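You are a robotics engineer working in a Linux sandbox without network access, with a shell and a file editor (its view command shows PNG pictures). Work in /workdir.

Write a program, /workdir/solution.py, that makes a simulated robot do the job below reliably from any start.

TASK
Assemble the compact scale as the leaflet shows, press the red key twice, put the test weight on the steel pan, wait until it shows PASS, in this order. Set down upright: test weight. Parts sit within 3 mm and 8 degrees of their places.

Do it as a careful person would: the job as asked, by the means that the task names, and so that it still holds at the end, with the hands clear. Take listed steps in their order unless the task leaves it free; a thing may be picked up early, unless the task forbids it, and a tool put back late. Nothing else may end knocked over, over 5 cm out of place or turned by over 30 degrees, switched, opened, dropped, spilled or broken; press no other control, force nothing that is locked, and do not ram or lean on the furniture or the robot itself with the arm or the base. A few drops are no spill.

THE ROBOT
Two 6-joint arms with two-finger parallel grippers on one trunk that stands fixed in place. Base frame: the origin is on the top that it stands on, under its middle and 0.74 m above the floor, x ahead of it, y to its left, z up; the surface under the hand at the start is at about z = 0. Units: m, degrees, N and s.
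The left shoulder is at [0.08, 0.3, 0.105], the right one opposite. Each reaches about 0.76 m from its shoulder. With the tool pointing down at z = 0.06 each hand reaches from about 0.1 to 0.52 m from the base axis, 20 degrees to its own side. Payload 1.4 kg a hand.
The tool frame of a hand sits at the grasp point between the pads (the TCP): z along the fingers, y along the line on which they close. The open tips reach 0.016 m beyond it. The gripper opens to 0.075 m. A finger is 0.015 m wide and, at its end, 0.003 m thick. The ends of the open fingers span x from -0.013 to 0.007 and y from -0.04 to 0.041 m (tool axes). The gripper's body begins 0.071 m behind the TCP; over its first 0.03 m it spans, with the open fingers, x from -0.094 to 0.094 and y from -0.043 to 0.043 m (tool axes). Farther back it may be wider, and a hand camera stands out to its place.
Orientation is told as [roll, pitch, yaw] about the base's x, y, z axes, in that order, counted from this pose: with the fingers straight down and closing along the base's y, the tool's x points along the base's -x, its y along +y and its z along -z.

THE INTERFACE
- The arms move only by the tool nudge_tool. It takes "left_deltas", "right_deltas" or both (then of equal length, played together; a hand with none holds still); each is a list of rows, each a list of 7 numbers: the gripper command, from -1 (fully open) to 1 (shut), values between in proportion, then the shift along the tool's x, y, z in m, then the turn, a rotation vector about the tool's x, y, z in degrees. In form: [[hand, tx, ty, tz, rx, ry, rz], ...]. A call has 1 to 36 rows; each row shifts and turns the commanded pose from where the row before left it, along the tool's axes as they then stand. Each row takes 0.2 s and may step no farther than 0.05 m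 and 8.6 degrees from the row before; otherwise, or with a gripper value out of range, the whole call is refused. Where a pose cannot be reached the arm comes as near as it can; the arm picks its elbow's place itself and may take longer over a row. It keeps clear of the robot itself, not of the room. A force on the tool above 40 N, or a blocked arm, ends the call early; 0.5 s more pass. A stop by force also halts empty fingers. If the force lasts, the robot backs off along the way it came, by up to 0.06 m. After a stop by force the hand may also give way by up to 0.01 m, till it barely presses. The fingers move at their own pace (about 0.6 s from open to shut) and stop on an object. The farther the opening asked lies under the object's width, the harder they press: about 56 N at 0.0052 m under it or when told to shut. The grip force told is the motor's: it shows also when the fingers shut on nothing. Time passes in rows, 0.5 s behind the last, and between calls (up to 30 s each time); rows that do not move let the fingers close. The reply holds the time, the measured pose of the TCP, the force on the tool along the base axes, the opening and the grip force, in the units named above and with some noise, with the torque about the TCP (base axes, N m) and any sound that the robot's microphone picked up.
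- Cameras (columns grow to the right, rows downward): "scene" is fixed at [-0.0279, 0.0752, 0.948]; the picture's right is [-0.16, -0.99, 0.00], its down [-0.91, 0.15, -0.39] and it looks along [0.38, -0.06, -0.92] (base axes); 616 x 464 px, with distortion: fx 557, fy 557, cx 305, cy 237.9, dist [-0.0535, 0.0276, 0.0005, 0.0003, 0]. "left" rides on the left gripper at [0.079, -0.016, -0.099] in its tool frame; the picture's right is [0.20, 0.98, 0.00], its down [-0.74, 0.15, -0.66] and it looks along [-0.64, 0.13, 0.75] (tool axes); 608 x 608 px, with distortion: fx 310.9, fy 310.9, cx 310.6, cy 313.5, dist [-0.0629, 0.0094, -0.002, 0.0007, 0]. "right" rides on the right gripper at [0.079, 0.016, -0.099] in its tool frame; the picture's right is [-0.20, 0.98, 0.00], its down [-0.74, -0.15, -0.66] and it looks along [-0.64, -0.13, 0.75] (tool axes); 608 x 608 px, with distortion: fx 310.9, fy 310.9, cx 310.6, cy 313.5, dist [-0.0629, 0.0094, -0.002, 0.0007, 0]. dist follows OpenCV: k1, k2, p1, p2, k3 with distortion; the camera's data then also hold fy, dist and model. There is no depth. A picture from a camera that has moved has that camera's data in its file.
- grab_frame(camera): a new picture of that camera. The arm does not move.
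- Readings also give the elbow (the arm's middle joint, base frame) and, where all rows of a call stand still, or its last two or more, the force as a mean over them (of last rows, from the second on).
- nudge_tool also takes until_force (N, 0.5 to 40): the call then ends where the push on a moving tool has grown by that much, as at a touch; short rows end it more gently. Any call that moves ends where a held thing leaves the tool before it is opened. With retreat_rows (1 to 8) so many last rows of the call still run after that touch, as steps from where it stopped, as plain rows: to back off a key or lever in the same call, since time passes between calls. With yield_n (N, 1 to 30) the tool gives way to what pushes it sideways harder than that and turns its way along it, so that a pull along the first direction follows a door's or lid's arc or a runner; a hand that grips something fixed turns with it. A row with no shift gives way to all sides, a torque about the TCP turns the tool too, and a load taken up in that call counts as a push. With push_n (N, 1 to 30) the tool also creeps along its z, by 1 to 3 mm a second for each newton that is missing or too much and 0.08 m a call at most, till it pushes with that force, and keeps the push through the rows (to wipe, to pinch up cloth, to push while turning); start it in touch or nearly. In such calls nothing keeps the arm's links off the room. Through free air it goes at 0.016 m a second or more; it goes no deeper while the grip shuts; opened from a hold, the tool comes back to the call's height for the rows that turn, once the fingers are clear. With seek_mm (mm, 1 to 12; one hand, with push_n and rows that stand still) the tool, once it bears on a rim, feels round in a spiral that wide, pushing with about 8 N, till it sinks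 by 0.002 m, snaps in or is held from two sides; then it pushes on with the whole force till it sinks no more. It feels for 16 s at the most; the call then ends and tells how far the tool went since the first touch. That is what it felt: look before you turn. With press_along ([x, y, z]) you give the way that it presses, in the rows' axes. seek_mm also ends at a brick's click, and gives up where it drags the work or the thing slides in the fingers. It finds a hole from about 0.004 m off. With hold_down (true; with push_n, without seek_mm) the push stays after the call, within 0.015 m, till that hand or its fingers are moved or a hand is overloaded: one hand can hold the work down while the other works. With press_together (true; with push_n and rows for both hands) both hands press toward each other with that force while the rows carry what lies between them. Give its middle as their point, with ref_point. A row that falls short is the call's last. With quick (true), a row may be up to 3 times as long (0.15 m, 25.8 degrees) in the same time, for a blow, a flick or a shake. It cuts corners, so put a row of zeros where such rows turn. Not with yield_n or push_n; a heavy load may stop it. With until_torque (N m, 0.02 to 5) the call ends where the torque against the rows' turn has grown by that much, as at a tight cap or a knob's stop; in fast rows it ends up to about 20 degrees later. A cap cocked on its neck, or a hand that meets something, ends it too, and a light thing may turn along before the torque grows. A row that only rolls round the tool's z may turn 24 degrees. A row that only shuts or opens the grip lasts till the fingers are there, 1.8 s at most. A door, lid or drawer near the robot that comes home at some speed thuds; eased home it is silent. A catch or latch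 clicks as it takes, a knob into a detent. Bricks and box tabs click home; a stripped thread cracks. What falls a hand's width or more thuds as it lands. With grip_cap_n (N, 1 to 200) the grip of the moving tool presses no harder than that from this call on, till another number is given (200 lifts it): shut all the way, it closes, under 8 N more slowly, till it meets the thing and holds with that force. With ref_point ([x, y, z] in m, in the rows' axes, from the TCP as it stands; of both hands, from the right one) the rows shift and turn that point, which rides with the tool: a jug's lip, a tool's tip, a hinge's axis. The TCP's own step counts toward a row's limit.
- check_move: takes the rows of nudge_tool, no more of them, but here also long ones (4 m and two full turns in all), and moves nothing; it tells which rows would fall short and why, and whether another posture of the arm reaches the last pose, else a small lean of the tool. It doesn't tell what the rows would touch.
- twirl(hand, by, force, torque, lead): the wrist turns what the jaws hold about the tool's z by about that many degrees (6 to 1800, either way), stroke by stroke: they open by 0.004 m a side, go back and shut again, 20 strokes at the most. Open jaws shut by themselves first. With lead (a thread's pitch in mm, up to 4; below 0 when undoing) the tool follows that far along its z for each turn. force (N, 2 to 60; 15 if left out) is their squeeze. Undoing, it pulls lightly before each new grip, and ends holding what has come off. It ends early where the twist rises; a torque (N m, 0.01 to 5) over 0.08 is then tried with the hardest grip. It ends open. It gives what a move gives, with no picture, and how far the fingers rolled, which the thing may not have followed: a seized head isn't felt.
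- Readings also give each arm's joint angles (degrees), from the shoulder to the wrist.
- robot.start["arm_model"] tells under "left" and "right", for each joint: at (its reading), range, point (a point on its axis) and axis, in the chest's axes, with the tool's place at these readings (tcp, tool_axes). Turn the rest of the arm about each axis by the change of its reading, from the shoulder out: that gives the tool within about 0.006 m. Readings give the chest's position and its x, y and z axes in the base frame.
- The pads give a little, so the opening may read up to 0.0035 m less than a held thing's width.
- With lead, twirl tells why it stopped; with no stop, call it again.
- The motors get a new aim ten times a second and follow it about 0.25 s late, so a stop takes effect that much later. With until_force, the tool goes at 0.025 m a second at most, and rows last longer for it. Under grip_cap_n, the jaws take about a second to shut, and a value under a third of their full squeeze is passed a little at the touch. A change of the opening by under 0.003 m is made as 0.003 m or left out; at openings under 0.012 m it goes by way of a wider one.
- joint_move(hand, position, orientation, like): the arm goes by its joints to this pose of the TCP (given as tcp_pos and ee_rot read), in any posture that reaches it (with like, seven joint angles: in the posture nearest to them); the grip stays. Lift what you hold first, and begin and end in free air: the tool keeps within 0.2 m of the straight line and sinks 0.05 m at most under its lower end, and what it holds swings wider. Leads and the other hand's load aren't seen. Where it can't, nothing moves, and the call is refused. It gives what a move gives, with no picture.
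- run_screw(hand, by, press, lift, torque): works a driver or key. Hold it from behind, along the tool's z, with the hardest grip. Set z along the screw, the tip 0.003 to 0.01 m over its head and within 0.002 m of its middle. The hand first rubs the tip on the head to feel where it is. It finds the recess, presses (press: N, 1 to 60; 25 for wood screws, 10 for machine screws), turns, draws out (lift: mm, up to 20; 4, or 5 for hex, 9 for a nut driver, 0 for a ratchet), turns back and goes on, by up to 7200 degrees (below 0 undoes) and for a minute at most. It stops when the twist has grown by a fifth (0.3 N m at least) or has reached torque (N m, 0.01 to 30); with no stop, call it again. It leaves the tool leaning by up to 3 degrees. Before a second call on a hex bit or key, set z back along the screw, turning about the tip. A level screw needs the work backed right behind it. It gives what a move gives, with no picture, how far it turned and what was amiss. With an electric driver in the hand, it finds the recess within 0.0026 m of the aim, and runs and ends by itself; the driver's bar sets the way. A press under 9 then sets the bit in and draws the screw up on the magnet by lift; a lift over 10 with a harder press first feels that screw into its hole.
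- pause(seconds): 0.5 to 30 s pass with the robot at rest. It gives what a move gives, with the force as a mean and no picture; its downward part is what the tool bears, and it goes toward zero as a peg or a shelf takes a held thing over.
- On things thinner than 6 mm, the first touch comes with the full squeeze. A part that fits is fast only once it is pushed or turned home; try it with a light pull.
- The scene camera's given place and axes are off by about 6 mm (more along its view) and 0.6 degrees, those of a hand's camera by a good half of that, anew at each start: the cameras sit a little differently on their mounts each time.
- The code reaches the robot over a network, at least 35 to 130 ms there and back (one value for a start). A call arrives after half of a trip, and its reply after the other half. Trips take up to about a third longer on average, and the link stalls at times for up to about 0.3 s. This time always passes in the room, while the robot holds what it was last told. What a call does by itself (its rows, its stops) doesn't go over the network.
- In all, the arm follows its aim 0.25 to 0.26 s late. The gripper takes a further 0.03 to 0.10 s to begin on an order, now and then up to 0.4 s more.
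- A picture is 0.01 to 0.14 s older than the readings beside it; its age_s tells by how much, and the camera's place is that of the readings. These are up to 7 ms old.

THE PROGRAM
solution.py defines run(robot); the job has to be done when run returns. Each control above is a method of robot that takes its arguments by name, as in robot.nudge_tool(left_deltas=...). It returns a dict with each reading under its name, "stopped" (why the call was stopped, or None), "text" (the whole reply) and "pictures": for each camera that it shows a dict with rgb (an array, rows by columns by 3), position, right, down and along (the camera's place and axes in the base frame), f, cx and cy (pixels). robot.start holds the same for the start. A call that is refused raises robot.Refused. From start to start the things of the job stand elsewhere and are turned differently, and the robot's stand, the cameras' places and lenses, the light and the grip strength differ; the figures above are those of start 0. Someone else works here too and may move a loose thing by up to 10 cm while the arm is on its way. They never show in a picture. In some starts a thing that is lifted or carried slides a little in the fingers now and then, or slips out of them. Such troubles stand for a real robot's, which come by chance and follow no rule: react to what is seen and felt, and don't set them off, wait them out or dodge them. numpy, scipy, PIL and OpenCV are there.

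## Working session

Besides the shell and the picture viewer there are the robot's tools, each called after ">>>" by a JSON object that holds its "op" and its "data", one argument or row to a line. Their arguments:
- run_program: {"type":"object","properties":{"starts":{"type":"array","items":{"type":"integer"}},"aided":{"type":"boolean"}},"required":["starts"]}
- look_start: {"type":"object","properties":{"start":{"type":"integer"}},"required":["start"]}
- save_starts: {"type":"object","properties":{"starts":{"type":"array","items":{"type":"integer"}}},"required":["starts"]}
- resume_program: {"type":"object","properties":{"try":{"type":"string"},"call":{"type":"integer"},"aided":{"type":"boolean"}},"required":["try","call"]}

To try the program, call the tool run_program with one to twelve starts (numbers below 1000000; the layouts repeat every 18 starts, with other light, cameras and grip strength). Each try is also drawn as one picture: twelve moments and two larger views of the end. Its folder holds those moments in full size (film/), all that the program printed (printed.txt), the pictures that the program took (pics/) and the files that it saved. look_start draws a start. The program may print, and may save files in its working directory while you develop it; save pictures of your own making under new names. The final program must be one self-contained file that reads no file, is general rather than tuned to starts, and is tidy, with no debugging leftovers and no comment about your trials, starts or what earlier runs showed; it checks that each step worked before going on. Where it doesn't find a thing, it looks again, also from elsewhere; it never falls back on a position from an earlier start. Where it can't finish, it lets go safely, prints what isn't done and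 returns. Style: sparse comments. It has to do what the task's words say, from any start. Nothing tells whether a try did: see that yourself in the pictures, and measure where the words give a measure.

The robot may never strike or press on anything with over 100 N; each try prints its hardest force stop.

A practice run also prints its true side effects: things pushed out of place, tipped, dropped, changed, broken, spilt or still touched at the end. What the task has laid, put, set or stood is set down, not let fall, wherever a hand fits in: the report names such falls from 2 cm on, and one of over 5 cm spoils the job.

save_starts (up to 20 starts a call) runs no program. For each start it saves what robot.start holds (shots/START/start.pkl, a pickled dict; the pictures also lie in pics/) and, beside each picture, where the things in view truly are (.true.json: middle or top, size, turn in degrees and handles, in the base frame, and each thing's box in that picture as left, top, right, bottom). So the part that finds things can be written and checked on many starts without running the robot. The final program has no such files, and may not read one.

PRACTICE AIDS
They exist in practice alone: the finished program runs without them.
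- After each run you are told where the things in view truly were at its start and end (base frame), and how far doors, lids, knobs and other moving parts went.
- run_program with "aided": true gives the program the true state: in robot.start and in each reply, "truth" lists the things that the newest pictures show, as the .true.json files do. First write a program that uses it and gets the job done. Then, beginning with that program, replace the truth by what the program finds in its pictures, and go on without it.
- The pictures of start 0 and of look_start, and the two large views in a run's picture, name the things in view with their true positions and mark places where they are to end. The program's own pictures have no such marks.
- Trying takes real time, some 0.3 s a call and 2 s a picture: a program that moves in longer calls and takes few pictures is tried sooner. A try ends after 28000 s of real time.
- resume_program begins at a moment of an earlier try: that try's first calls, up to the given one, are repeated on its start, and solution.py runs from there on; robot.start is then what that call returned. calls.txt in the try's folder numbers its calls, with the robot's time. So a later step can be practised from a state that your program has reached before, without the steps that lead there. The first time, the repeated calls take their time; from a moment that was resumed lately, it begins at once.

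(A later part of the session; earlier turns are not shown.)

```bash
cd /workdir && cat src/p4_models.py src/p5_arm.py
```

```text
# ---------------------------------------------------------------- the things of the job
# The world frame has the base's axes and lies on the table under the middle of the scale.

def chamfered(x, y, a, b, low, high, edge):
    return np.vstack([solid(rectangle(x, y, a, b), low, high - edge), solid(rectangle(x, y, a - edge, b - edge), high)])


BOARD, DECK = 9 * MM, 30 * MM
SCALE = Shape([], [
    (solid(rectangle(0, 0, 97.65, 51.66, 2.6), 30), LIGHT),
    *[(solid(rectangle(x, 5.64, 4.96, 9.19), 30), BLUE) for x in (56.5, 79.5)],
    *[(solid(rectangle(x, -8.4, 4.96, 4.85), 30), -BLUE) for x in (56.5, 79.5)],
    (solid(rectangle(-73.5, 16, 15.4, 28.9, 1.5), 30, 30.6), -LIGHT),
    (solid(rectangle(-73.5, 16, 12.04, 26.05), 30.6), LIGHT + YELLOW),
    (solid(rectangle(-63, -34, 7.46, 12.03, 3), 30.5, 33.5), RED),
    (solid(rectangle(-86, -34, 7.46, 12.03, 3), 30.5, 33.5), -LIGHT),
    *[(chamfered(x, y, 3, 3, 30, 35.3, 1), -LIGHT) for x in (-39, 31) for y in (-23.5, 23.5)],
    *[(solid(rectangle(68, y, 21, 1.57), 30, 42.6), -LIGHT) for y in (-27.19, 27.19)]])

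SITE = Shape([], SCALE.marks + [(solid(rectangle(0, 0, 135.25, 260.3), 9), GREEN)])
KEY, DISPLAY = np.array([[-63, -34, 33.5], [-73.5, 16, 30.6]]) * MM
PEGS = [solid(rectangle(x, y, 2, 2), 9, 18) for x in (-93, -75, -49, -31) for y in (110, 145)]
PEGS += [solid(rectangle(-65, -125, 4.5, 4.5), 9, 23), solid(rectangle(0, 0, 111, 34), 9, 17),
         solid(rectangle(0, 0, 61, 65), 9, 17)]
PLANK = solid(rectangle(0, 0, 135, 260), 0, 9)
BODY = solid(rectangle(0, 0, 103, 57, 8), 9, 30)
FITTINGS = [corners for corners, _ in SCALE.marks[7:]]
FITTINGS += [solid(circle(10) + [-4, 0], 30, 39), solid(rectangle(-4, 0, 4.5, 4.5), 30, 50)]
FITTINGS += [solid(rectangle(x, y, 1.6, 2.2), 30, 38) for x in (47.6, 65.4, 70.6, 88.4) for y in (-18, 18)]
LEAFLET = [solid(rectangle(300 + z / 5, 0, 148 - z / 5, 290), 0, z + 12) for z in range(0, 265, 12)]
# The robot's own post and feet, in its base frame.
STAND = [solid(circle(60), 0, 25), solid(circle(50), 0, 600), *[solid(rectangle(60, y, 40, 102), 0, 20) for y in (-300, 300)],
         *[solid(circle(58) + [66, y], 0, 150) for y in (-300, 300)]]


def lattice(corners, step, hollow):
    """Points all through the bounds of a solid, or only on their top and sides."""
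    spans = [np.linspace(a, b, int((b - a) / step) + 2) for a, b in zip(corners.min(0), corners.max(0))]
    points = np.stack(np.meshgrid(*spans), -1)
    kept = np.ones(points.shape[:3], bool)
    kept[1:-1, 1:-1, :-1] = not hollow
    points[..., :2] *= np.minimum(1, norm(corners[:, :2]).max() / (norm(points[..., :2]) + 1e-9))[..., None]
    return points[kept]


class Kind:
    """A sort of part. Its frame has z along its axis, and starts at its foot (a battery's middle)."""

    def __init__(self, name, shape, holds, turns, force=40, give=0.0, body=None, rests=("standing",), least=0.55, weight=0.0):
        self.name, self.shape, self.rests, self.least = name, shape, rests, least
        self.force, self.give, self.weight = force, give, weight
        self.solids = body or [corners for corners, _ in shape.solids]
        self.corners = np.vstack(self.solids)
        self.middle = (self.corners.max(0) + self.corners.min(0)) / 2
        self.size, self.round = np.ptp(self.corners, axis=0), turns > 2
        self.points = lattice(self.corners, 8 * MM, False)
        self.crust = np.vstack([lattice(corners, 5 * MM, True) for corners in self.solids])
        self.twins = np.array([turn(Z * angle) for angle in np.arange(turns) * 2 * np.pi / turns])
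        self.grasps, self.widths, self.costs = (np.array(a) for a in zip(*holds))


def holds(across, width, point, pitches, cost=0.0, upward=Z, leeway=45):
    """Grasps that close along `across` with the ends of the pads round the point (mm).

    A forward pitch brings the camera over the part, from where it judges the part's place best.
    """
    upright = np.c_[np.cross(across, -upward), across, -upward]
    return [(pose(upright @ rot(Y * pitch * DEG), np.array(point) * MM) @ shift(-PAD), width * MM,
             cost + ((pitch - 16) / leeway) ** 2) for pitch in pitches]


def endwise(length, middle):
    return [hold for across in (Z, -Z) for hold in holds(across, length, (0, 0, middle), [0], ROUGH, upward=Y)]


def hoop(inner, outer, height, count=12):
    arcs = circle(1, 3 * count)
    arcs = [np.roll(arcs, -3 * k, 0)[:4] for k in range(count)]
    return [solid(np.vstack([outer * arc, inner * arc[::3]]), 0, height) for arc in arcs]


def painted(colour, solids):
    return Shape([(corners, colour) for corners in solids])


PAD = np.array([0.5, 0, 12.5]) * MM
PITCHES, STEEP, ASKEW = range(-32, 33, 8), (-64, -56, -48, 48, 56, 64), (-106, -90, -76, 76, 90, 106)
# A grasp of this cost only serves to get a part out of an awkward place.
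ROUGH, WIDE = 6.0, range(-64, 65, 16)
BATTERY = Kind(
    "battery",
    Shape([(lathe((6.9, -24.15), (6.9, 9.8)), BLUE), (lathe((6.9, 9.8), (6.9, 23.2)), -BLUE)],
          [(lathe((6.9, -24.15)), -BLUE), (lathe((6.9, 23.2)), BLUE)], layered=True, sleeve=True),
    [hold for across in (X, -X) for hold in holds(across, 14, (0, -0.5, 0), PITCHES, upward=Y, leeway=22)]
    + endwise(50, 0),
    turns=48, body=[lathe((7, -25), (7, 25))], rests=("lying",))
COVER = Kind(
    "battery cover", painted(DARK, [solid(rectangle(0, 0, 31.2, 24.3, 1), 0, 18.3)]),
    holds(Y, 49, (0, 0, 9), (*PITCHES, *STEEP)) + holds(X, 63, (0, 0, 9), (*PITCHES, *STEEP), 1.0), turns=2)
LEVEL = Kind(
    "bubble level",
    Shape([(lathe((7.2, 0), (7.6, 0.6), (7.6, 14), (7.1, 14.6)), YELLOW)], [(lathe((6.6, 14.8)), LIME)], glossy=True),
    holds(Y, 16, (0, 0, 11), PITCHES) + holds(Y, 16, (0, 0, 8), STEEP + ASKEW)
    + endwise(15, 7.5),
    turns=24, body=[lathe((8, 0), (8, 15))], rests=("standing", "lying"))
SEAL = Kind(
    "dust seal", painted(RED, hoop(11, 15, 8.6)),
    holds(Y, 30, (0, 0, 5.5), range(-64, 65, 8)) + holds(Y, 30, (0, 0, 7), PITCHES, 2.0),
    turns=24, force=1.5, give=9 * MM, rests=("standing", "lying"))
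GUARD = Kind(
    "pan guard",
    painted(BLUE, [solid(wall, 0, 17.8) for s in (-1, 1)
                   for wall in (rectangle(s * 28.45, 0, 1.35, 41.4), rectangle(0, s * 40.05, 29.8, 1.35))]),
    [hold for y in (0, -10, 10) for hold in holds(X, 60, (0, y, 10), (*PITCHES, *STEEP), abs(y) / 20)]
    + [hold for y in (-40, 40) for hold in holds(Y, 2.7, (0, y, 10), WIDE, ROUGH)]
    + [hold for x in (-28.5, 28.5) for hold in holds(X, 2.7, (x, 0, 10), WIDE, ROUGH + 1)], turns=2, force=25)
SUPPORT = Kind(
    "pan support",
    painted(DARK, [solid(rectangle(0, 0, 7.9, 7.9), 0, 13.6), solid(rectangle(0, 0, 6.2, 30), 5.5, 12.7),
                   *[chamfered(0, y, 22.1, 3.9, 4.5, 13.7, 1.4) for y in (-29.7, 29.7)]]),
    holds(X, 16, (0, 0, 8), PITCHES[1:-1]) + holds(X, 16, (0, 0, 11), PITCHES[1:-1], 1.0)
    + holds(Y, 67, (0, 0, 10), (*PITCHES, *STEEP), 2.0)
    + [hold for y in (-30, 30) for hold in holds(X, 44, (0, y, 10), (*PITCHES, *STEEP), 3.0)], turns=2)
PAN = Kind(
    "steel pan", painted(ANY, [solid(rectangle(0, 0, 24.4, 35.9, 0.5), 10)]),
    holds(X, 49, (0, 0, 8), (*PITCHES, *STEEP)) + holds(X, 49, (0, 0, 9.5), PITCHES, 1.0) + holds(Y, 72, (0, 0, 6), WIDE, ROUGH),
    turns=2, force=25, body=[solid(rectangle(0, 0, 24.5, 36), 0, 10)], least=0.65)
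WEIGHT = Kind(
    "test weight",
    Shape([(lathe((18, 0), (18.8, 1), (18.8, 49)), ANY), (lathe((18.8, 49), (14.5, 52.5)), ANY),
           (lathe((13.5, 57), (16.4, 60), (16.4, 63.5), (13.3, 66)), ANY)], layered=True),
    holds(Y, 38, (0, 0, 33), PITCHES) + [(shift(G[:3, 2] * 5 * MM) @ G, width, cost) for G, width, cost in
                                         holds(Y, 38, (0, 0, 30), (-64, -58, -52, -46, 46, 52, 58, 64) + ASKEW)]
    + endwise(66, 33),
    turns=24, force=200, rests=("standing", "lying"), least=0.4, weight=4.9)
TOUCH = Kind("red key", painted(RED, [lathe((1, 0))]), holds(Y, 0, (0, 0, 8), PITCHES), turns=24)

# A seat has the pushes that take a part home; they end at the snap, if it has one.
Seat = namedtuple("Seat", "kind pose pushes snaps tolerance", defaults=[2.5 * MM])
CROSSWISE = rot(Z * np.pi / 2)
FIRM = (5, 8, 12, 16, 21, 27)
ASSEMBLY = [
    Seat(BATTERY, pose(rot(X * np.pi / 2), [0.0795, 0, 0.037]), FIRM, True),
    Seat(BATTERY, pose(rot(X * np.pi / 2), [0.0565, 0, 0.037]), FIRM, True),
    Seat(COVER, pose(CROSSWISE, [0.068, 0, DECK]), FIRM, True),
    Seat(LEVEL, shift([-0.022, -0.042, 0.0245]), (4, 9), False),
    Seat(SEAL, shift([-0.004, 0, DECK]), (2,), False),
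    Seat(GUARD, pose(CROSSWISE, [-0.004, 0, DECK]), (4,), False),
    Seat(SUPPORT, pose(CROSSWISE, [-0.004, 0, 0.0395]), FIRM, True),
    Seat(PAN, pose(CROSSWISE, [-0.004, 0, 0.0455]), (3,), False)]
WEIGHING = Seat(WEIGHT, shift([-0.004, 0, 0.0555]), (), False, 10 * MM)

# A finger's sections from its tip up: z, its back edge in x, its front edge, its thickness.
FINGER = np.array([[16, -3.5, 4.5, 2.3], [11, -7, 7, 3.2], [0, -15, 7, 5.3], [-12, -24, 7, 7.6],
                   [-36, -44, 7, 18], [-48, -65, 7, 24], [-58, -94, 7, 29], [-72, -94, 7, 35]])


def finger(width, heights):
    """Corners of one finger's sections at the given heights."""
    back, front, thick = (np.interp(-np.asarray(heights), -FINGER[:, 0], FINGER[:, k]) for k in (1, 2, 3))
    corners = [np.c_[x, y + width / 2 / MM, heights] for x in (back, front) for y in (0 * thick, thick)]
    return np.stack(corners, 1) * MM


def gripper(width):
    """Convex solids of a hand in its tool frame."""
    sections = finger(width, FINGER[:, 0])
    pieces = [sections[a:b].reshape(-1, 3) for a, b in ((0, 4), (3, 5), (4, 8))]
    return pieces + [p * [1, -1, 1] for p in pieces] + [solid(rectangle(-43, 0, 51, 51), -70, -95)]


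def skin(width, side):
    """Points all over a hand and its camera, in its tool frame."""
    heights = [16, 13, 10, 6, 2, -3, -8, -14, -21, -28, -36, -43, -50, -58]
    points = []
    for back, outer_back, front, outer_front in finger(width, heights):
        count = int((front - back)[0] / (3 * MM + (0.016 - back[2]) / 7)) + 2
        points += [np.linspace(back, front, count), np.linspace(outer_back, outer_front, count)]
    points = np.vstack(points)
    camera = 16 if side == "right" else -16
    rest = [solid(rectangle(x, 0, 0, y), -70, -92) for x in (-97, -43, 10) for y in (0, 25, 52, 36 + width / 2 / MM)]
    rest += [solid(circle(r, 8) + [x, y], *z) for r, x, y, z in (
        (33, -44, 0, (-120, -150)), (55, -44, 0, (-170, -200)), (0, 79, camera, (-92,)),
        (20, 81, camera, (-90,)), (32, 86, camera, (-102, -130)))]
    return np.unique(np.vstack([points, points * [1, -1, 1], *rest]), axis=0)


# ---------------------------------------------------------------- one arm

class Arm:
    """Moves an arm in the world frame, and learns its errors from pictures of the scale."""

    STICTION = np.array([0.18, 0.32, 0.24, 0.27, 0.2, 0.2]) * DEG
    FINE = np.array([0.05, 0.05, 0.06, 0.1, 0.1, 0.25]) * DEG
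    STIFFNESS = np.array([80.0, 80.0, 80.0, 10.0, 10.0, 10.0])
    SAG = np.array([0.0, 0.06, 0.08, 0.24, 0.8, 0.0]) * DEG
    BACKLASH = 0.125 * DEG
    OPEN = 75 * MM
    # Doubt about the joint offsets, the camera's mount and the arm's foot.
    DOUBT = np.r_[np.array([0.5, 1, 1, 3, 1.5, 3, 0.3, 0.3, 0.3]) * DEG, np.array([4, 4, 6]) * MM,
                  np.array([0.8, 0.8, 1.5]) * DEG, np.array([25, 20, 4]) * MM]

    def __init__(self, robot, side, base):
        self.robot, self.side = robot, side
        start = robot.start
        self.chain = Chain(start["arm_model"][side], np.array(start["chest position"]))
        self.foot = base @ shift(self.chain.points[0])
        self.errors = np.zeros(18)
        self.sightings = []
        self.fix = np.eye(4)
        self.slack, self.load, self.opening, self.parked = 0.0, 0.0, self.OPEN, True
        self.q, self.unsure, self.heard, self.emptied = None, 10.0, "", False
        self.read(start)
        self.aim, self.rest = self.q.copy(), self.q.copy()
        self.mount = inv(self.chain.forward(self.q)) @ View(start["pictures"][side]).pose

    @property
    def base(self):
        return self.foot @ exp(self.errors[12:]) @ shift(-self.chain.points[0])

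    @property
    def camera(self):
        return self.mount @ exp(self.errors[6:12])

    @property
    def tool(self):
        return self.fix @ self.place(self.q + self.play(self.q))

    def play(self, q):
        """What backlash and weight add to the readings q."""
        M, points, axes = self.chain.frames(q)
        lever = move(M, [-0.02, 0, -0.11]) - points + self.load / 4.9 * (M[:3, 3] - points)
        return self.SAG * (np.cross(lever, -9.81 * Z) * axes).sum(1) + np.eye(6)[0] * self.slack

    def place(self, q):
        return self.base @ self.chain.forward(q + self.errors[:6])

    def joints(self, M):
        """Joint readings that put the tool at the pose or poses M."""
        return self.chain.solve(inv(self.fix @ self.base) @ M) - self.errors[:6]

    def track(self, q):
        if self.q is not None:
            self.slack = np.clip(self.slack - (q - self.q)[0], -self.BACKLASH, self.BACKLASH)
        self.q = q

    def read(self, reply):
        self.reply = reply  #dbg
        R = Rotation.from_euler("xyz", reply[self.side + "_ee_rot"], degrees=True).as_matrix() @ DOWN
        q = self.chain.solve(pose(R, reply[self.side + "_tcp_pos"]))
        self.track(q if np.isfinite(q).all() else np.delete(reply[self.side + "_joint angles"], 2) * DEG)
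        self.width = reply[self.side + "_width"]

    def rows(self, way, pace):
        """Rows that lead from the present aim through the joint angles in way, in the steps that the robot resolves."""
        rows, q = [], self.aim
        M = self.chain.forward(q)
        for goal in np.clip(way, self.chain.low + 0.3 * DEG, self.chain.high - 0.3 * DEG):
            path = [self.chain.forward(between) for between in np.linspace(q, goal, 7)]
            d = np.array([log(inv(a) @ b) for a, b in zip(path, path[1:])]) * 6
            count = int(max(*norm(d[:, 3:]) / 0.032, *norm(d[:, :3]) / (6.5 * DEG), *np.abs(goal - q) / (6 * DEG)) / pace) + 1
            for between in np.linspace(q, goal, count + 1)[1:]:
                d = log(inv(M) @ self.chain.forward(between))
                turning, shifting = np.round(d[:3] / DEG, 1), np.round(d[3:], 4)
                M = M @ exp(np.r_[turning * DEG, shifting])
                rows.append([float(a) for a in (1 - 2 * self.opening / self.OPEN, *shifting, *turning)])
            q = goal
        return rows

    def allows(self, way):
        """Whether the robot itself is out of the way."""
        rows = self.rows(way, 1.0)
        if len(rows) > 36:
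            rows = self.rows(way, len(rows) / max(35 - len(way), 1))
        return "fall short" not in self.robot.check_move(**{self.side + "_deltas": rows[:36]})["text"]

    def run(self, way, pace=1.0, free=True, **options):
        """Goes through the joint angles in way; tells whether nothing ended the move early."""
        rows = self.rows(way, pace)
        for first in range(0, len(rows), 36):
            reply = self.robot.nudge_tool(**{self.side + "_deltas": rows[first:first + 36]}, **options)
            self.heard += str(reply.get("heard", ""))
            if reply["stopped"] or any("out of reach" in key for key in reply):
                self.read(reply)
                self.aim, self.unsure = self.q.copy(), 10.0
                self.emptied |= "left the tool" in str(reply["stopped"])
                return False
        self.unsure += 0.3 + np.abs(way[-1] - self.q).max() / (5 * DEG)
        expected = self.q
        for goal in way:
            self.track(expected)
            expected = np.clip(expected, goal - self.STICTION, goal + self.STICTION)
        self.read(reply)
        # In free air the readings show where the command has really got to.
        trust = free * self.unsure / (self.unsure + 1)
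        self.aim = np.clip(way[-1], self.chain.low, self.chain.high) + trust * (self.q - expected)
        self.unsure *= 1 - trust
        return True

    def grip(self, opening, **options):
        self.opening = min(opening, self.OPEN)
        self.run([self.aim], free=False, **options)

    def clasp(self, force):
        """Shuts the fingers until they rest on something with that force."""
        for _ in range(4):
            before = self.width
            self.grip(0, grip_cap_n=force)
            if before - self.width < MM:
                break

    def target(self, M):
        q = self.joints(M)
        if not np.isfinite(q).all():
            raise Failed("the %s arm cannot reach" % self.side)
        return q - self.play(q)

    def glide(self, *stops, pace=0.2, free=True):
        """Goes straight from stop to stop. Joints that have to move are led by their friction, the others left slack."""
        way = []
        for start, end in zip((self.tool, *stops), stops):
            d = log(inv(start) @ end)
            way += [self.target(start @ exp(share * d)) for share in np.linspace(0, 1, int(norm(d[3:]) / 0.008) + 2)[1:]]
        change = way[-1] - self.q
        lead = np.where(np.abs(change) > self.FINE, np.sign(change) * self.STICTION, 0.3 * (self.aim - self.q))
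        return self.run([q + lead for q in [self.q] + way + way[-1:]], pace, free)

    def descend(self, M, sideways, upward):
        """Comes down to M, from above so that the joints' friction is known; tells whether it is within the limits."""
        for _ in range(4):
            off = (self.tool - M)[:3, 3]
            if off[2] < 1.5 * MM + norm(off[:2]):
                self.glide(shift(7 * MM * Z) @ M, pace=0.4)
            self.glide(M)
            off, turned = (self.tool - M)[:3, 3], log(self.tool @ inv(M))[:3]
            note("   align", off / MM, turned / DEG)  #dbg
            if norm(off[:2]) < sideways and abs(off[2]) < upward and norm(turned) < 1.5 * DEG:
                return True
        return False

    def push(self, force, depth=0.0, pace=0.3):
        """Presses down with the pads on what lies that far under them."""
        _, points, axes = self.chain.frames(self.q + self.errors[:6])
        torques = (np.cross(move(inv(self.base) @ self.tool, PAD) - points, -force * Z) * axes).sum(1)
        lead = np.clip(self.aim - self.q, -self.STICTION, self.STICTION) + torques / self.STIFFNESS
        return self.run([self.target(shift(-depth * Z) @ self.tool) + lead] * 2, pace, free=False)

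    def look(self):
        view = View(self.robot.grab_frame(camera=self.side)["pictures"][self.side])
        q = self.chain.solve(view.pose @ inv(self.mount))
        if np.isfinite(q).all():
            self.track(q)
        view.arm, view.joints, view.pose = self, self.q + self.play(self.q), self.tool @ self.camera
        return view.without([move(self.tool, corners) for corners in gripper(self.width)], 3)

    def predict(self, joints):
        """The camera's pose, its twist for each of the arm's errors, and the noise that remains."""
        tool, points, axes = self.chain.frames(joints + self.errors[:6])
        base = self.base
        camera = base @ tool @ self.camera
        J = np.c_[adjoint(base) @ np.vstack([axes.T, np.cross(points, axes).T]), adjoint(camera),
                  adjoint(base @ shift(self.chain.points[0]))]
        A = adjoint(base @ tool)
        return camera, J, A @ spread(0.07, 0.3) @ A.T

    def calibrate(self):
        """Fits the arm's errors to all sightings of the scale."""
        for _ in range(3):
            normal = np.diag(self.DOUBT ** -2.0)
            pull = -normal @ self.errors
            for joints, camera, doubt in self.sightings:
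                predicted, J, noise = self.predict(joints)
                miss, weight = log(camera @ inv(predicted)), np.linalg.inv(doubt + noise)
                if len(self.sightings) > 4:
                    weight /= 1 + miss @ weight @ miss / 40
                normal, pull = normal + J.T @ weight @ J, pull + J.T @ weight @ miss
            self.errors = self.errors + np.linalg.solve(normal, pull)
        self.doubt = np.linalg.inv(normal)

    def register(self, view, covering=()):
        """Finds the scale in a fresh view, and corrects the view and the arm by it."""
        if not self.sightings:
            self.calibrate()
        clear = view.without(covering)
        _, J, noise = self.predict(view.joints)
        doubt = 4 * (J @ self.doubt @ J.T + noise)
        found = fit(SITE, [clear], np.eye(4), doubt, (5, 4, 3, 2, 2))
        if found.score < 0.75 and len(self.sightings) < 5:
            guesses = np.random.default_rng(0).multivariate_normal(np.zeros(6), doubt / 3, 100)
            tries = [fit(SCALE, [clear], M, doubt + spread(1, 5), (12, 10, 8, 6, 6, 4, 4, 3, 2, 2))
                     for _, M in clear.scan(SCALE, map(exp, guesses), 45, 3.0)[:4]]
            found = max(tries + [found], key=lambda result: result.score)
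        view.score = found.score
        if found.score < (0.75 if len(self.sightings) < 5 else 0.6) or found.count < 60:
            return False
        view.pose = inv(found.pose) @ view.pose
        self.sightings.append((view.joints, view.pose, np.linalg.inv(found.information + np.linalg.inv(spread(3, 10)))))
        self.calibrate()
        self.fix = view.pose @ inv(self.predict(view.joints)[0])
        return True
```

```bash
cd /workdir && cat src/p6_terrain.py src/p7_find.py src/p8_plan.py
```

```text
# ---------------------------------------------------------------- free space

class Terrain:
    """Heights of all that stands on the table, in cells of one millimetre."""

    CORNER, CELLS = np.array([-0.5, -0.7]), (900, 1400)
    WIDENINGS = (1, 3, 9)

    def __init__(self, solids):
        self.heights = np.zeros(self.CELLS, np.float32)
        for corners in sorted(solids, key=lambda c: c[:, 2].max()):
            hull = cv2.convexHull(((corners[:, :2] - self.CORNER)[:, ::-1] * 8 / MM).round().astype(np.int32))
            cv2.fillConvexPoly(self.heights, hull, float(corners[:, 2].max()), cv2.LINE_8, 3)
        self.widened = [cv2.dilate(self.heights, disc(r)) for r in self.WIDENINGS]

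    def cells(self, points):
        index = np.clip((points[..., :2] - self.CORNER) / MM + 0.5, 0, np.array(self.CELLS) - 1).astype(int)
        return index[..., 0], index[..., 1]

    def gaps(self, poses, points):
        """For each pose and each widening, how high the lowest of the points stays."""
        gaps = [np.zeros((0, len(self.widened)))]
        for first in range(0, len(poses), 500):
            M = poses[first:first + 500]
            placed = points @ M[:, :3, :3].transpose(0, 2, 1) + M[:, None, :3, 3]
            cells = self.cells(placed)
            gaps.append(np.stack([(placed[..., 2] - heights[cells]).min(1) for heights in self.widened], 1))
        return np.vstack(gaps)

    def risk(self, poses, points):
        gaps = self.gaps(poses, points)
        return np.where((gaps[:, 0] < 0.3 * MM) | (gaps[:, 2] < -0.07), np.inf, (gaps[:, 1:] < 0.3 * MM) @ [2.0, 0.7])


def disc(radius):
    return cv2.getStructuringElement(cv2.MORPH_ELLIPSE, (2 * radius + 1, 2 * radius + 1))


def leanings(tilts, step):
    """Rotations by the given angles about level axes, all round."""
    axes = circle(1, 360 // step)
    return [np.eye(3)] + [rot([*axis * tilt * DEG, 0]) for tilt in tilts for axis in axes]


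def strain(arm, tools):
    """How near its limits, or the other arm, the arm is at each tool pose; infinite out of reach."""
    q = arm.joints(tools)
    margin = arm.chain.margin(q) / DEG
    stretch = np.nan_to_num(q[..., 2] / DEG)
    outermost = np.array([[0, 0, 0, 1], [*arm.mount[:3, 3], 1], [*arm.chain.wrist, 1]])
    across = (tools[..., 1, :] @ outermost.T * -np.sign(arm.foot[1, 3])).max(-1)
    cost = np.maximum(0, 1 - margin / 10) + np.maximum(0, 2.2 - stretch / 30) + np.maximum(0, across - 0.13) / 0.03
    return np.where((margin > 2) & (stretch > 22) & (across < 0.2), cost, np.inf)


def raised(arm, M, height):
    """Joint angles above the pose M, leaning outward and drawing in no more than needed."""
    out = unit((M[:3, 3] - arm.foot[:3, 3]) * [1, 1, 0])
    options = sorted(itertools.product(range(0, 45, 4), np.arange(0, 0.15, 0.02)), key=lambda o: o[0] + 250 * o[1])
    tools = np.array([pose(rot(np.cross(out, Z) * lean * DEG) @ M[:3, :3], M[:3, 3] + height * Z - pull * out)
                      for lean, pull in options])
    q = arm.joints(tools)
    good = np.flatnonzero(arm.chain.margin(q) > 1.5 * DEG)
    return q[good[0]] if len(good) else None


def route(arm, goal, terrain, points):
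    """Joint angles that lead to the goal with the tool's points well above the terrain, or None."""
    start = arm.tool
    needed = min(15 * MM, *terrain.gaps(np.array([start, goal]), points)[:, 2] - 3 * MM)
    low = min(start[2, 3], goal[2, 3])
    for detour, rise in itertools.product((0, 0.03, 0.07), (0, 0.025, 0.05, 0.08, 0.12)):
        stops = [shift(X * np.clip(-0.05 - M[0, 3], -detour, detour)) @ M for M in (start, goal)]
        way = [raised(arm, M, max(0, low + rise - M[2, 3])) for M in stops] + [arm.joints(goal)]
        if any(q is None for q in way):
            continue
        path = [np.linspace(a, b, int(np.abs(b - a).max() / DEG / 1.2) + 2) for a, b in zip([arm.q] + way, way)]
        up, along, down = (terrain.gaps(np.array([arm.fix @ arm.place(q) for q in leg]), points).min(0) for leg in path)
        if min(up[1], down[1]) >= needed and along[2] >= max(needed, 10 * MM) and arm.allows(way):
            return way
    return None


def vantages(arm, point, distance, terrain, earlier=(), slant=15):
    """Tool poses, best first, from which the camera sees the point from a new direction."""
    ray = arm.camera[:3, :3] @ unit(np.array([0, -0.42, 1]))
    R = np.array([lean @ rot(Z * yaw * DEG) @ DOWN for lean in leanings((15, 30), 45) for yaw in range(0, 360, 20)])
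    sights = R @ ray
    tools = np.tile(np.eye(4), (len(R), 1, 1))
    tools[:, :3, :3], tools[:, :3, 3] = R, point - distance * sights - R @ arm.camera[:3, 3]
    cost = strain(arm, tools) + ((np.arccos(-sights[:, 2]) / DEG - slant) / 12) ** 2 + 5 * (1 + R[:, 2, 2])
    cost += np.nan_to_num(np.abs(arm.joints(tools) - arm.q).max(1)) / 2
    for view in earlier:
        apart = np.arccos(np.clip(sights @ unit(point - view.pose[:3, 3]), -1, 1))
        turned = np.arccos(np.clip(R @ arm.camera[:3, 0] @ view.pose[:3, 0], -1, 1))
        cost += 6 * np.maximum(0, 1 - apart / (45 * DEG)) + 2 * np.maximum(0, 1 - turned / (60 * DEG))
    cost[terrain.gaps(tools, skin(arm.opening, arm.side))[:, 2] < 12 * MM] = np.inf
    return [tools[k] for k in np.argsort(cost)[:40:4] if np.isfinite(cost[k])]


# ---------------------------------------------------------------- finding parts

SURE = 0.8
CELL = 2 * MM
GRID = np.stack(np.meshgrid(np.arange(-0.32, 0.15, CELL), np.arange(-0.46, 0.46, CELL), indexing="ij"), -1)
OVERHEAD = View(dict(rgb=np.zeros((200, 200, 3)), f=2000.0, cx=100, cy=100, right=X, down=-Y, along=-Z, position=2 * Z))


def find_scale(view):
    """The scale's pose in the base frame, from the scene camera."""
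    poses = [pose(rot(Z * yaw * DEG), [x, y, 0]) for x in (0.28, 0.38) for y in (-0.15, 0, 0.15) for yaw in (-4, 0, 4)]
    tries = [fit(SCALE, [view], M, spread(1, 10), (4, 3, 3, 2, 2)) for _, M in view.scan(SCALE, poses, 45, 1.5)[:3]]
    return max(tries, key=merit)


def floor(points):
    """Height of the board or the table."""
    return BOARD * (np.abs(points[..., :2]) < [0.135, 0.26]).all(-1)


GROUND = cv2.GaussianBlur(floor(GRID), (0, 0), 5)


def attitudes(kind, rest, step):
    """The part at rest on the plane z = 0 with its middle over the origin, turned all ways."""
    tipped = rot(Y * np.pi / 2) if rest == "lying" else np.eye(3)
    M = pose(tipped, -tipped @ kind.middle)
    M = shift(-move(M, kind.corners)[:, 2].min() * Z) @ M
    return [turn(Z * yaw * DEG) @ M for yaw in range(0, 360 if rest == "lying" else 1 if kind.round else 180, step)]


def unsigned(normals):
    return normals ** 2 / (np.abs(normals) + 1e-9)


def edge_map(views, heights, colour):
    """Outward normals, as complex numbers, of the outlines that the views agree on.

    A view sees the foot of a wall that faces it, and the top of one that faces away.
    """
    total, weights = np.zeros(GRID.shape[:2], complex), np.ones(GRID.shape[:2])
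    for view, (height, facing) in itertools.product(views, zip(heights, (1, -1))):
        points = np.dstack([GRID, GROUND + height])
        pixels, sight = view.project(points), view.pose[:3, 3] - points
        seen = cv2.erode((view.shows(pixels) & (norm(view.flatten(points)[0]) < 1.5)).astype(np.uint8), disc(2))
        weight = seen * sight[..., 2] ** 3 / norm(sight) ** 5
        image = view.sample(pixels, cv2.GaussianBlur(view.image, (0, 0), 1.0))
        fall = -(cv2.Sobel(image, -1, 0, 1) + 1j * cv2.Sobel(image, -1, 1, 0)) / 4
        if colour.any():
            fall = fall @ colour
            fall *= facing * (fall * np.conj(sight @ [1, 1j, 0])).real > 0
        else:
            fall = unsigned(fall @ np.c_[LIGHT, GREEN]).sum(-1)
        total += weight * fall / (np.abs(fall) + 15)
        weights += weight / 2
    return total / weights


def template(kind, M):
    """What edge_map shows of a part at the pose M. A lying mirror shows streaks along its axis."""
    colour, kernel = kind.shape.solids[0][1], np.zeros((61, 61), complex)
    for slim in (1, 0.7, 0.4) if abs(M[2, 2]) < 0.5 and not colour.any() else (1,):
        edges = OVERHEAD.edges(Shape([(c * [slim, slim, 1], tint) for c, tint in kind.shape.solids]), M, 1.0)
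        normals = edges.normals @ [1, -1j]
        normals = normals * np.sign(edges.colours @ colour) if colour.any() else unsigned(normals)
        cells = (move(M, edges.points)[:, :2] / CELL).round().astype(int) + 30
        np.add.at(kernel, tuple(cells.T), normals / len(cells))
    return kernel


def suspects(kind, views, rest, count):
    """Poses at which the part's outline from above best matches the views."""
    poses = attitudes(kind, rest, 10)
    heights = move(poses[0], kind.shape.solids[0][0])[:, 2]
    heights = [heights.mean()] * 2 if rest == "lying" else [heights.min(), heights.max()]
    field = edge_map(views, heights, kind.shape.solids[0][1])
    responses = np.array([sum(cv2.filter2D(np.float32(part(field)), -1, np.float32(part(kernel)))
                              for part in (np.real, np.imag)) for kernel in (template(kind, M) for M in poses)])
    best = cv2.GaussianBlur(responses.max(0), (0, 0), 0.8)
    peaks = np.argwhere((best == cv2.dilate(best, disc(5))) & (best > 0.05))
    return [shift([*GRID[i, j], 0]) @ poses[responses[:, i, j].argmax()]
            for i, j in sorted(peaks, key=lambda peak: -best[tuple(peak)])[:count]]


def restings(kind, M):
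    """Ways in which a part that is seen from above like M may rest on the board, the table or both."""
    middle, corners = move(M, kind.middle), move(M, kind.corners)
    heights = floor(corners)
    poses = [shift(Z * height) @ M for height in np.unique(heights)[::-1]]
    if len(poses) > 1:
        beyond = np.abs(middle[:2]) - [0.135, 0.26]
        out = np.eye(3)[beyond.argmax()] * np.sign(middle[beyond.argmax()])
        overhang = ((corners - middle) @ out).max() + beyond.max()
        lean = rot(np.cross(Z, out) * np.arcsin(min(BOARD / max(overhang, MM), 0.6)))
        edge = (middle - out * beyond.max()) * [1, 1, 0]
        poses.append(pose(lean, edge + BOARD * Z) @ shift(-edge) @ M)
    return poses


def clearest(views, kind, M, count):
    """The views that show most of the part, largest and with least glare."""
    points = move(M, kind.corners[::len(kind.corners) // 24 + 1])
    shown = np.array([view.shows(view.project(points)).mean() * (norm(view.flatten(points)[0]).max() < 1.5)
                      for view in views])
    sights = np.array([view.pose[:3, 3] for view in views]) - points.mean(0)
    merits = shown ** 2 * sights[:, 2] / norm(sights) ** 2 * (shown.max() > 0.55)
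    if kind.shape.glossy:
        top = move(M, 0.3 * kind.middle + 0.7 * kind.shape.marks[0][0])[None]
        merits *= [1 - 0.8 * (view.sample(view.project(top)).min(-1) > 190).mean() for view in views]
    return [views[k] for k in np.argsort(-merits)[:count] if merits[k] > 0.3 * merits.max()]


def measure(kind, views, M, upward=2.5):
    """Fits a resting part to the views; one that sinks into the floor is lifted and held there."""
    about = adjoint(inv(M) @ shift(move(M, kind.middle)))
    found = fit(kind.shape, views, M, about @ spread([4, 4, 8], [5, 5, upward]) @ about.T, (8, 6, 5, 4, 3, 2, 2))
    middle = move(found.pose, kind.middle)
    if kind is SEAL and found.pose[2, 2] < 0:
        found = found._replace(pose=found.pose @ shift(2 * kind.middle) @ turn(X * np.pi))
    sunk = floor(middle) + kind.size.min() / 2 - middle[2]
    return measure(kind, views, shift(sunk * Z) @ found.pose, 0.05) if sunk > 5 * MM and upward > 1 else found


def polish(kind, views, M):
    """Fits a resting part to the views, and where that is poor tries the neighbourhood too."""
    best, before = measure(kind, views, M), 0.0
    while before + 0.03 < best.score < SURE:
        before, middle = best.score, move(best.pose, kind.middle)
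        steps = [shift([*step, 0]) for step in circle(9 * MM, 8)]
        if "lying" in kind.rests:
            steps.append(shift(middle) @ turn(Z * np.pi) @ shift(-middle))
        best = max([best] + [measure(kind, views, step @ best.pose) for step in steps], key=merit)
    return best


def merit(found):
    return found.score * min(1.0, found.count / 40)


def detect(kind, views, hints=()):
    """The best fit of the kind anywhere in the views; hints are poses to be tried first."""
    def tried(method, poses):
        fits = [method(kind, clearest(views, kind, M, 4), M) for M in poses]
        return sorted((found for found in fits if clearest(views, kind, found.pose, 1)), key=merit, reverse=True)

    results = tried(measure, hints)
    if results and merit(results[0]) > kind.least + 0.15:
        return results[0]
    for rest in kind.rests:
        for seen in suspects(kind, views, rest, 8):
            middle = move(seen, kind.middle)
            for quarter in range(4 if rest == "lying" and kind is not BATTERY else 1):
                results += tried(measure, restings(kind, shift(middle) @ turn(Z * quarter * np.pi / 2) @ shift(-middle) @ seen))
            results.sort(key=merit, reverse=True)
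            if results and merit(results[0]) > SURE:
                return results[0]
    return max(tried(polish, [found.pose for found in results[:3]]), key=merit, default=NOTHING)


def perches(kind, terrain, centre):
    """Yields attitudes, each with the places near the centre at which the part sinks lowest in it."""
    span = np.arange(-92, 93, 4) * MM
    places = centre[:2] + np.stack(np.meshgrid(span, span), -1).reshape(-1, 2)
    cells, ground = np.ravel_multi_index(terrain.cells(places), terrain.CELLS), terrain.heights.ravel()
    for flat in (M for rest in kind.rests for M in attitudes(kind, rest, 12)):
        poses = [pose(lean @ flat[:3, :3]) @ shift(-kind.middle) for lean in leanings((7, 14, 22, 31, 41, 52, 65, 80), 45)]
        heights = []
        for crust in (np.float32(move(M, kind.crust)) for M in poses):
            offsets = (crust[:, :2] / MM).round().astype(int) @ [terrain.CELLS[1], 1]
            heights.append((ground.take(cells + offsets[:, None], mode="clip") - crust[:, 2:]).max(0))
        lowest = np.min(heights, 0)
        for M, height in zip(poses, heights):
            if (height < lowest + 1.5 * MM).any():
                yield M, np.c_[places, height][height < lowest + 1.5 * MM]


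def borne(kind, M, terrain):
    """Whether a part at the pose M touches the terrain without being sunk in it."""
    crust = move(M, kind.crust)
    gaps = [crust[:, 2] - heights[terrain.cells(crust)] for heights in (terrain.heights, terrain.widened[1])]
    return (gaps[0] < -6 * MM).mean() < 0.1 and gaps[1].min() < 5 * MM


def sinkage(kind, M, terrain):
    """How deep the foot of a part at the pose M lies in the terrain."""
    crust = move(M, kind.crust)
    foot = crust[crust[:, 2] < crust[:, 2].min() + MM]
    return np.median(terrain.heights[terrain.cells(foot)] - foot[:, 2])


def detect_fallen(kind, views, terrain, centre):
    """The best fit of the kind near the centre, lying on or against anything."""
    falls, guesses = [view.falls(2.5) for view in views], []
    for M, places in perches(kind, terrain, centre):
        scores = np.zeros(len(places))
        for view, fall in zip(views, falls):
            edges = thinned(view.edges(kind.shape, shift(places[norm(places - centre).argmin()]) @ M), 60)
            if len(edges.points):
                scores += view.agreement(fall, edges, view.project(move(M, edges.points)[:, None] + places))
        guesses.append((scores.max(), shift(places[scores.argmax()]) @ M))
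    guesses.sort(key=lambda guess: -guess[0])
    results = [measure(kind, views, M) for _, M in guesses[:25]]
    results += [polish(kind, views, r.pose) for r in sorted(results, key=merit)[-3:]]
    return max((found for found in results if borne(kind, found.pose, terrain)), key=merit, default=NOTHING)


GLYPHS = {"": "", "adef": "C", "abcefg": "A", "def": "L", "abefg": "P", "acdfg": "S", "abcdef": "O"}
SEGMENTS = dict(a=(5.8, 0), b=(2.9, -2.35), c=(-2.9, -2.35), d=(-5.8, 0), e=(-2.9, 2.35), f=(2.9, 2.35), g=(0, 0))


def read_display(view):
    """The four seven-segment characters on the display; 5 reads as S and 0 as O."""
    darkness = []
    for cell, (x, y) in itertools.product(range(4), SEGMENTS.values()):
        along, across = (X * 1.5, Y) if y else (Y * 0.8, X)
        grid = np.linspace(-1, 1, 7)[:, None, None] * along + np.linspace(-1.8, 1.8, 13)[:, None] * across
        pixels = view.project((grid + [x - 75.6, y + 18.05 - 7.48 * cell, 30.6]) * MM)
        if not view.shows(pixels).all():
            return None
        profile = view.sample(pixels).mean((0, 2))
        darkness.append(1 - profile[4:9].min() / min(profile[:4].max(), profile[9:].max()))
    lit = np.reshape(darkness, (4, 7)) > max(0.04, 0.3 * np.sort(darkness)[-6])
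    return "".join(GLYPHS.get("".join(itertools.compress(SEGMENTS, cell)), "?") for cell in lit)


# ---------------------------------------------------------------- planning

Move = namedtuple("Move", "cost arm tool width spare place staged")
REACHING, LEAVING = 14 * MM, 6 * MM


def grasp_costs(arm, kind, M, terrain, grasps, widths, spare, steepest=66):
    """Costs and tool poses of the grasps on a part at pose M, with one row for each of the part's twins."""
    tools = M @ kind.twins[:, None] @ grasps
    tilt = np.arccos(np.clip(-tools[..., 2, 2], -1, 1)) / DEG
    cost = np.where(tilt < steepest, (tilt / 35) ** 2 + 8 * tools[..., 2, 1] ** 2, np.inf)
    cost += strain(arm, tools) + strain(arm, shift(35 * MM * Z) @ tools)
    for width in np.unique(widths):
        chosen = np.isfinite(cost) & (widths == width)
        cost[chosen] += terrain.risk(tools[chosen], skin(min(width + spare, arm.OPEN), arm.side))
    return cost, tools


def free_spots(kind, terrain, count=6):
    """Level places near the scale with room for the part and a hand."""
    grid = GRID[::3, ::3].reshape(-1, 2)
    grid = grid[(np.abs(grid[:, 1]) < 0.3) & (grid[:, 0] > -0.12)]
    room = np.maximum(*[cv2.distanceTransform(np.uint8(np.abs(terrain.heights - level) < MM), cv2.DIST_L2, 5)
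                        for level in (0, BOARD)])[terrain.cells(grid)] * MM
    room -= norm(kind.corners - kind.middle).max()
    merits, spots = np.where(room > 6 * MM, np.minimum(room, 0.025) - 0.06 * norm(grid), -np.inf), []
    while len(spots) < count and np.isfinite(merits.max()):
        spots.append(grid[merits.argmax()])
        merits[norm(grid - spots[-1]) < 0.08] = -np.inf
    return [np.r_[spot, floor(spot)] for spot in spots]


def stages(kind, M, terrain):
    """Pairs of a pose in which the part may be let go for a new grip, and the pose in which it comes to rest."""
    spots = free_spots(kind, terrain)
    for rest in kind.rests if M[2, 2] < 0.7 else kind.rests[:1]:
        flat, leans = attitudes(kind, rest, 30)[0], [0 * Y]
        if rest == "standing" and M[2, 2] < 0.9 and not kind.weight:
            leans += [Y] if kind.round else [X, Y]
        for lean, spot in itertools.product(leans, spots):
            for yaw in range(0, 360 if lean.any() or rest == "lying" else 1 if kind.round else 180, 30):
                resting = pose(rot(Z * yaw * DEG), spot) @ flat
                leaning = resting @ turn(lean * 22 * DEG)
                yield shift(Z * (spot[2] - move(leaning, kind.corners)[:, 2].min())) @ leaning, resting


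def plan(arms, kind, M, seat, terrain):
    """Yields moves, best first, that take a part to its seat or to a place from where it can be."""
    def costs(at, spare, steepest=66):
        found = [grasp_costs(arm, kind, at, terrain, kind.grasps, kind.widths, spare, steepest) for arm in arms]
        return np.array([cost for cost, _ in found]), found[0][1]

    def moves(onward, places, staged):
        onward = np.where(onward <= np.sort(onward, 1)[:, 1:2], onward, np.inf)
        total = picking[:, :, None] + kind.costs + onward[:, None]
        return [Move(total[a, t, end, g], arms[a], picks[t, g], kind.widths[g], spares[a, t, g], places[end, g], staged)
                for a, t, end, g in np.argwhere(np.isfinite(total))]

    (roomy, picks), (tight, _) = costs(M, REACHING), costs(M, LEAVING)
    picking, spares = np.minimum(roomy, tight + 4), np.where(roomy < tight + 4, REACHING, LEAVING)
    # Finishing is the cost, for each arm and grasp, of all that follows the pick.
    finishing, places = costs(seat, LEAVING, 42)
    finishing[..., kind.costs >= ROUGH] = np.inf
    options, finishing = sorted(moves(finishing, places, False), key=lambda option: option.cost), finishing.min(1)
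    while options and options[0].cost < 5:
        yield options.pop(0)
    for leaning, resting in stages(kind, M, terrain):
        rest = (costs(resting, REACHING)[0].min(1) + kind.costs + finishing).min() + 2
        if np.isfinite(rest):
            placing, places = costs(leaning, REACHING)
            placing += 1.5 * (not np.allclose(leaning, resting))
            options += moves(placing + rest, places, True)
            finishing = np.minimum(finishing, placing.min(1) + rest)
    yield from sorted(options, key=lambda option: option.cost)
```

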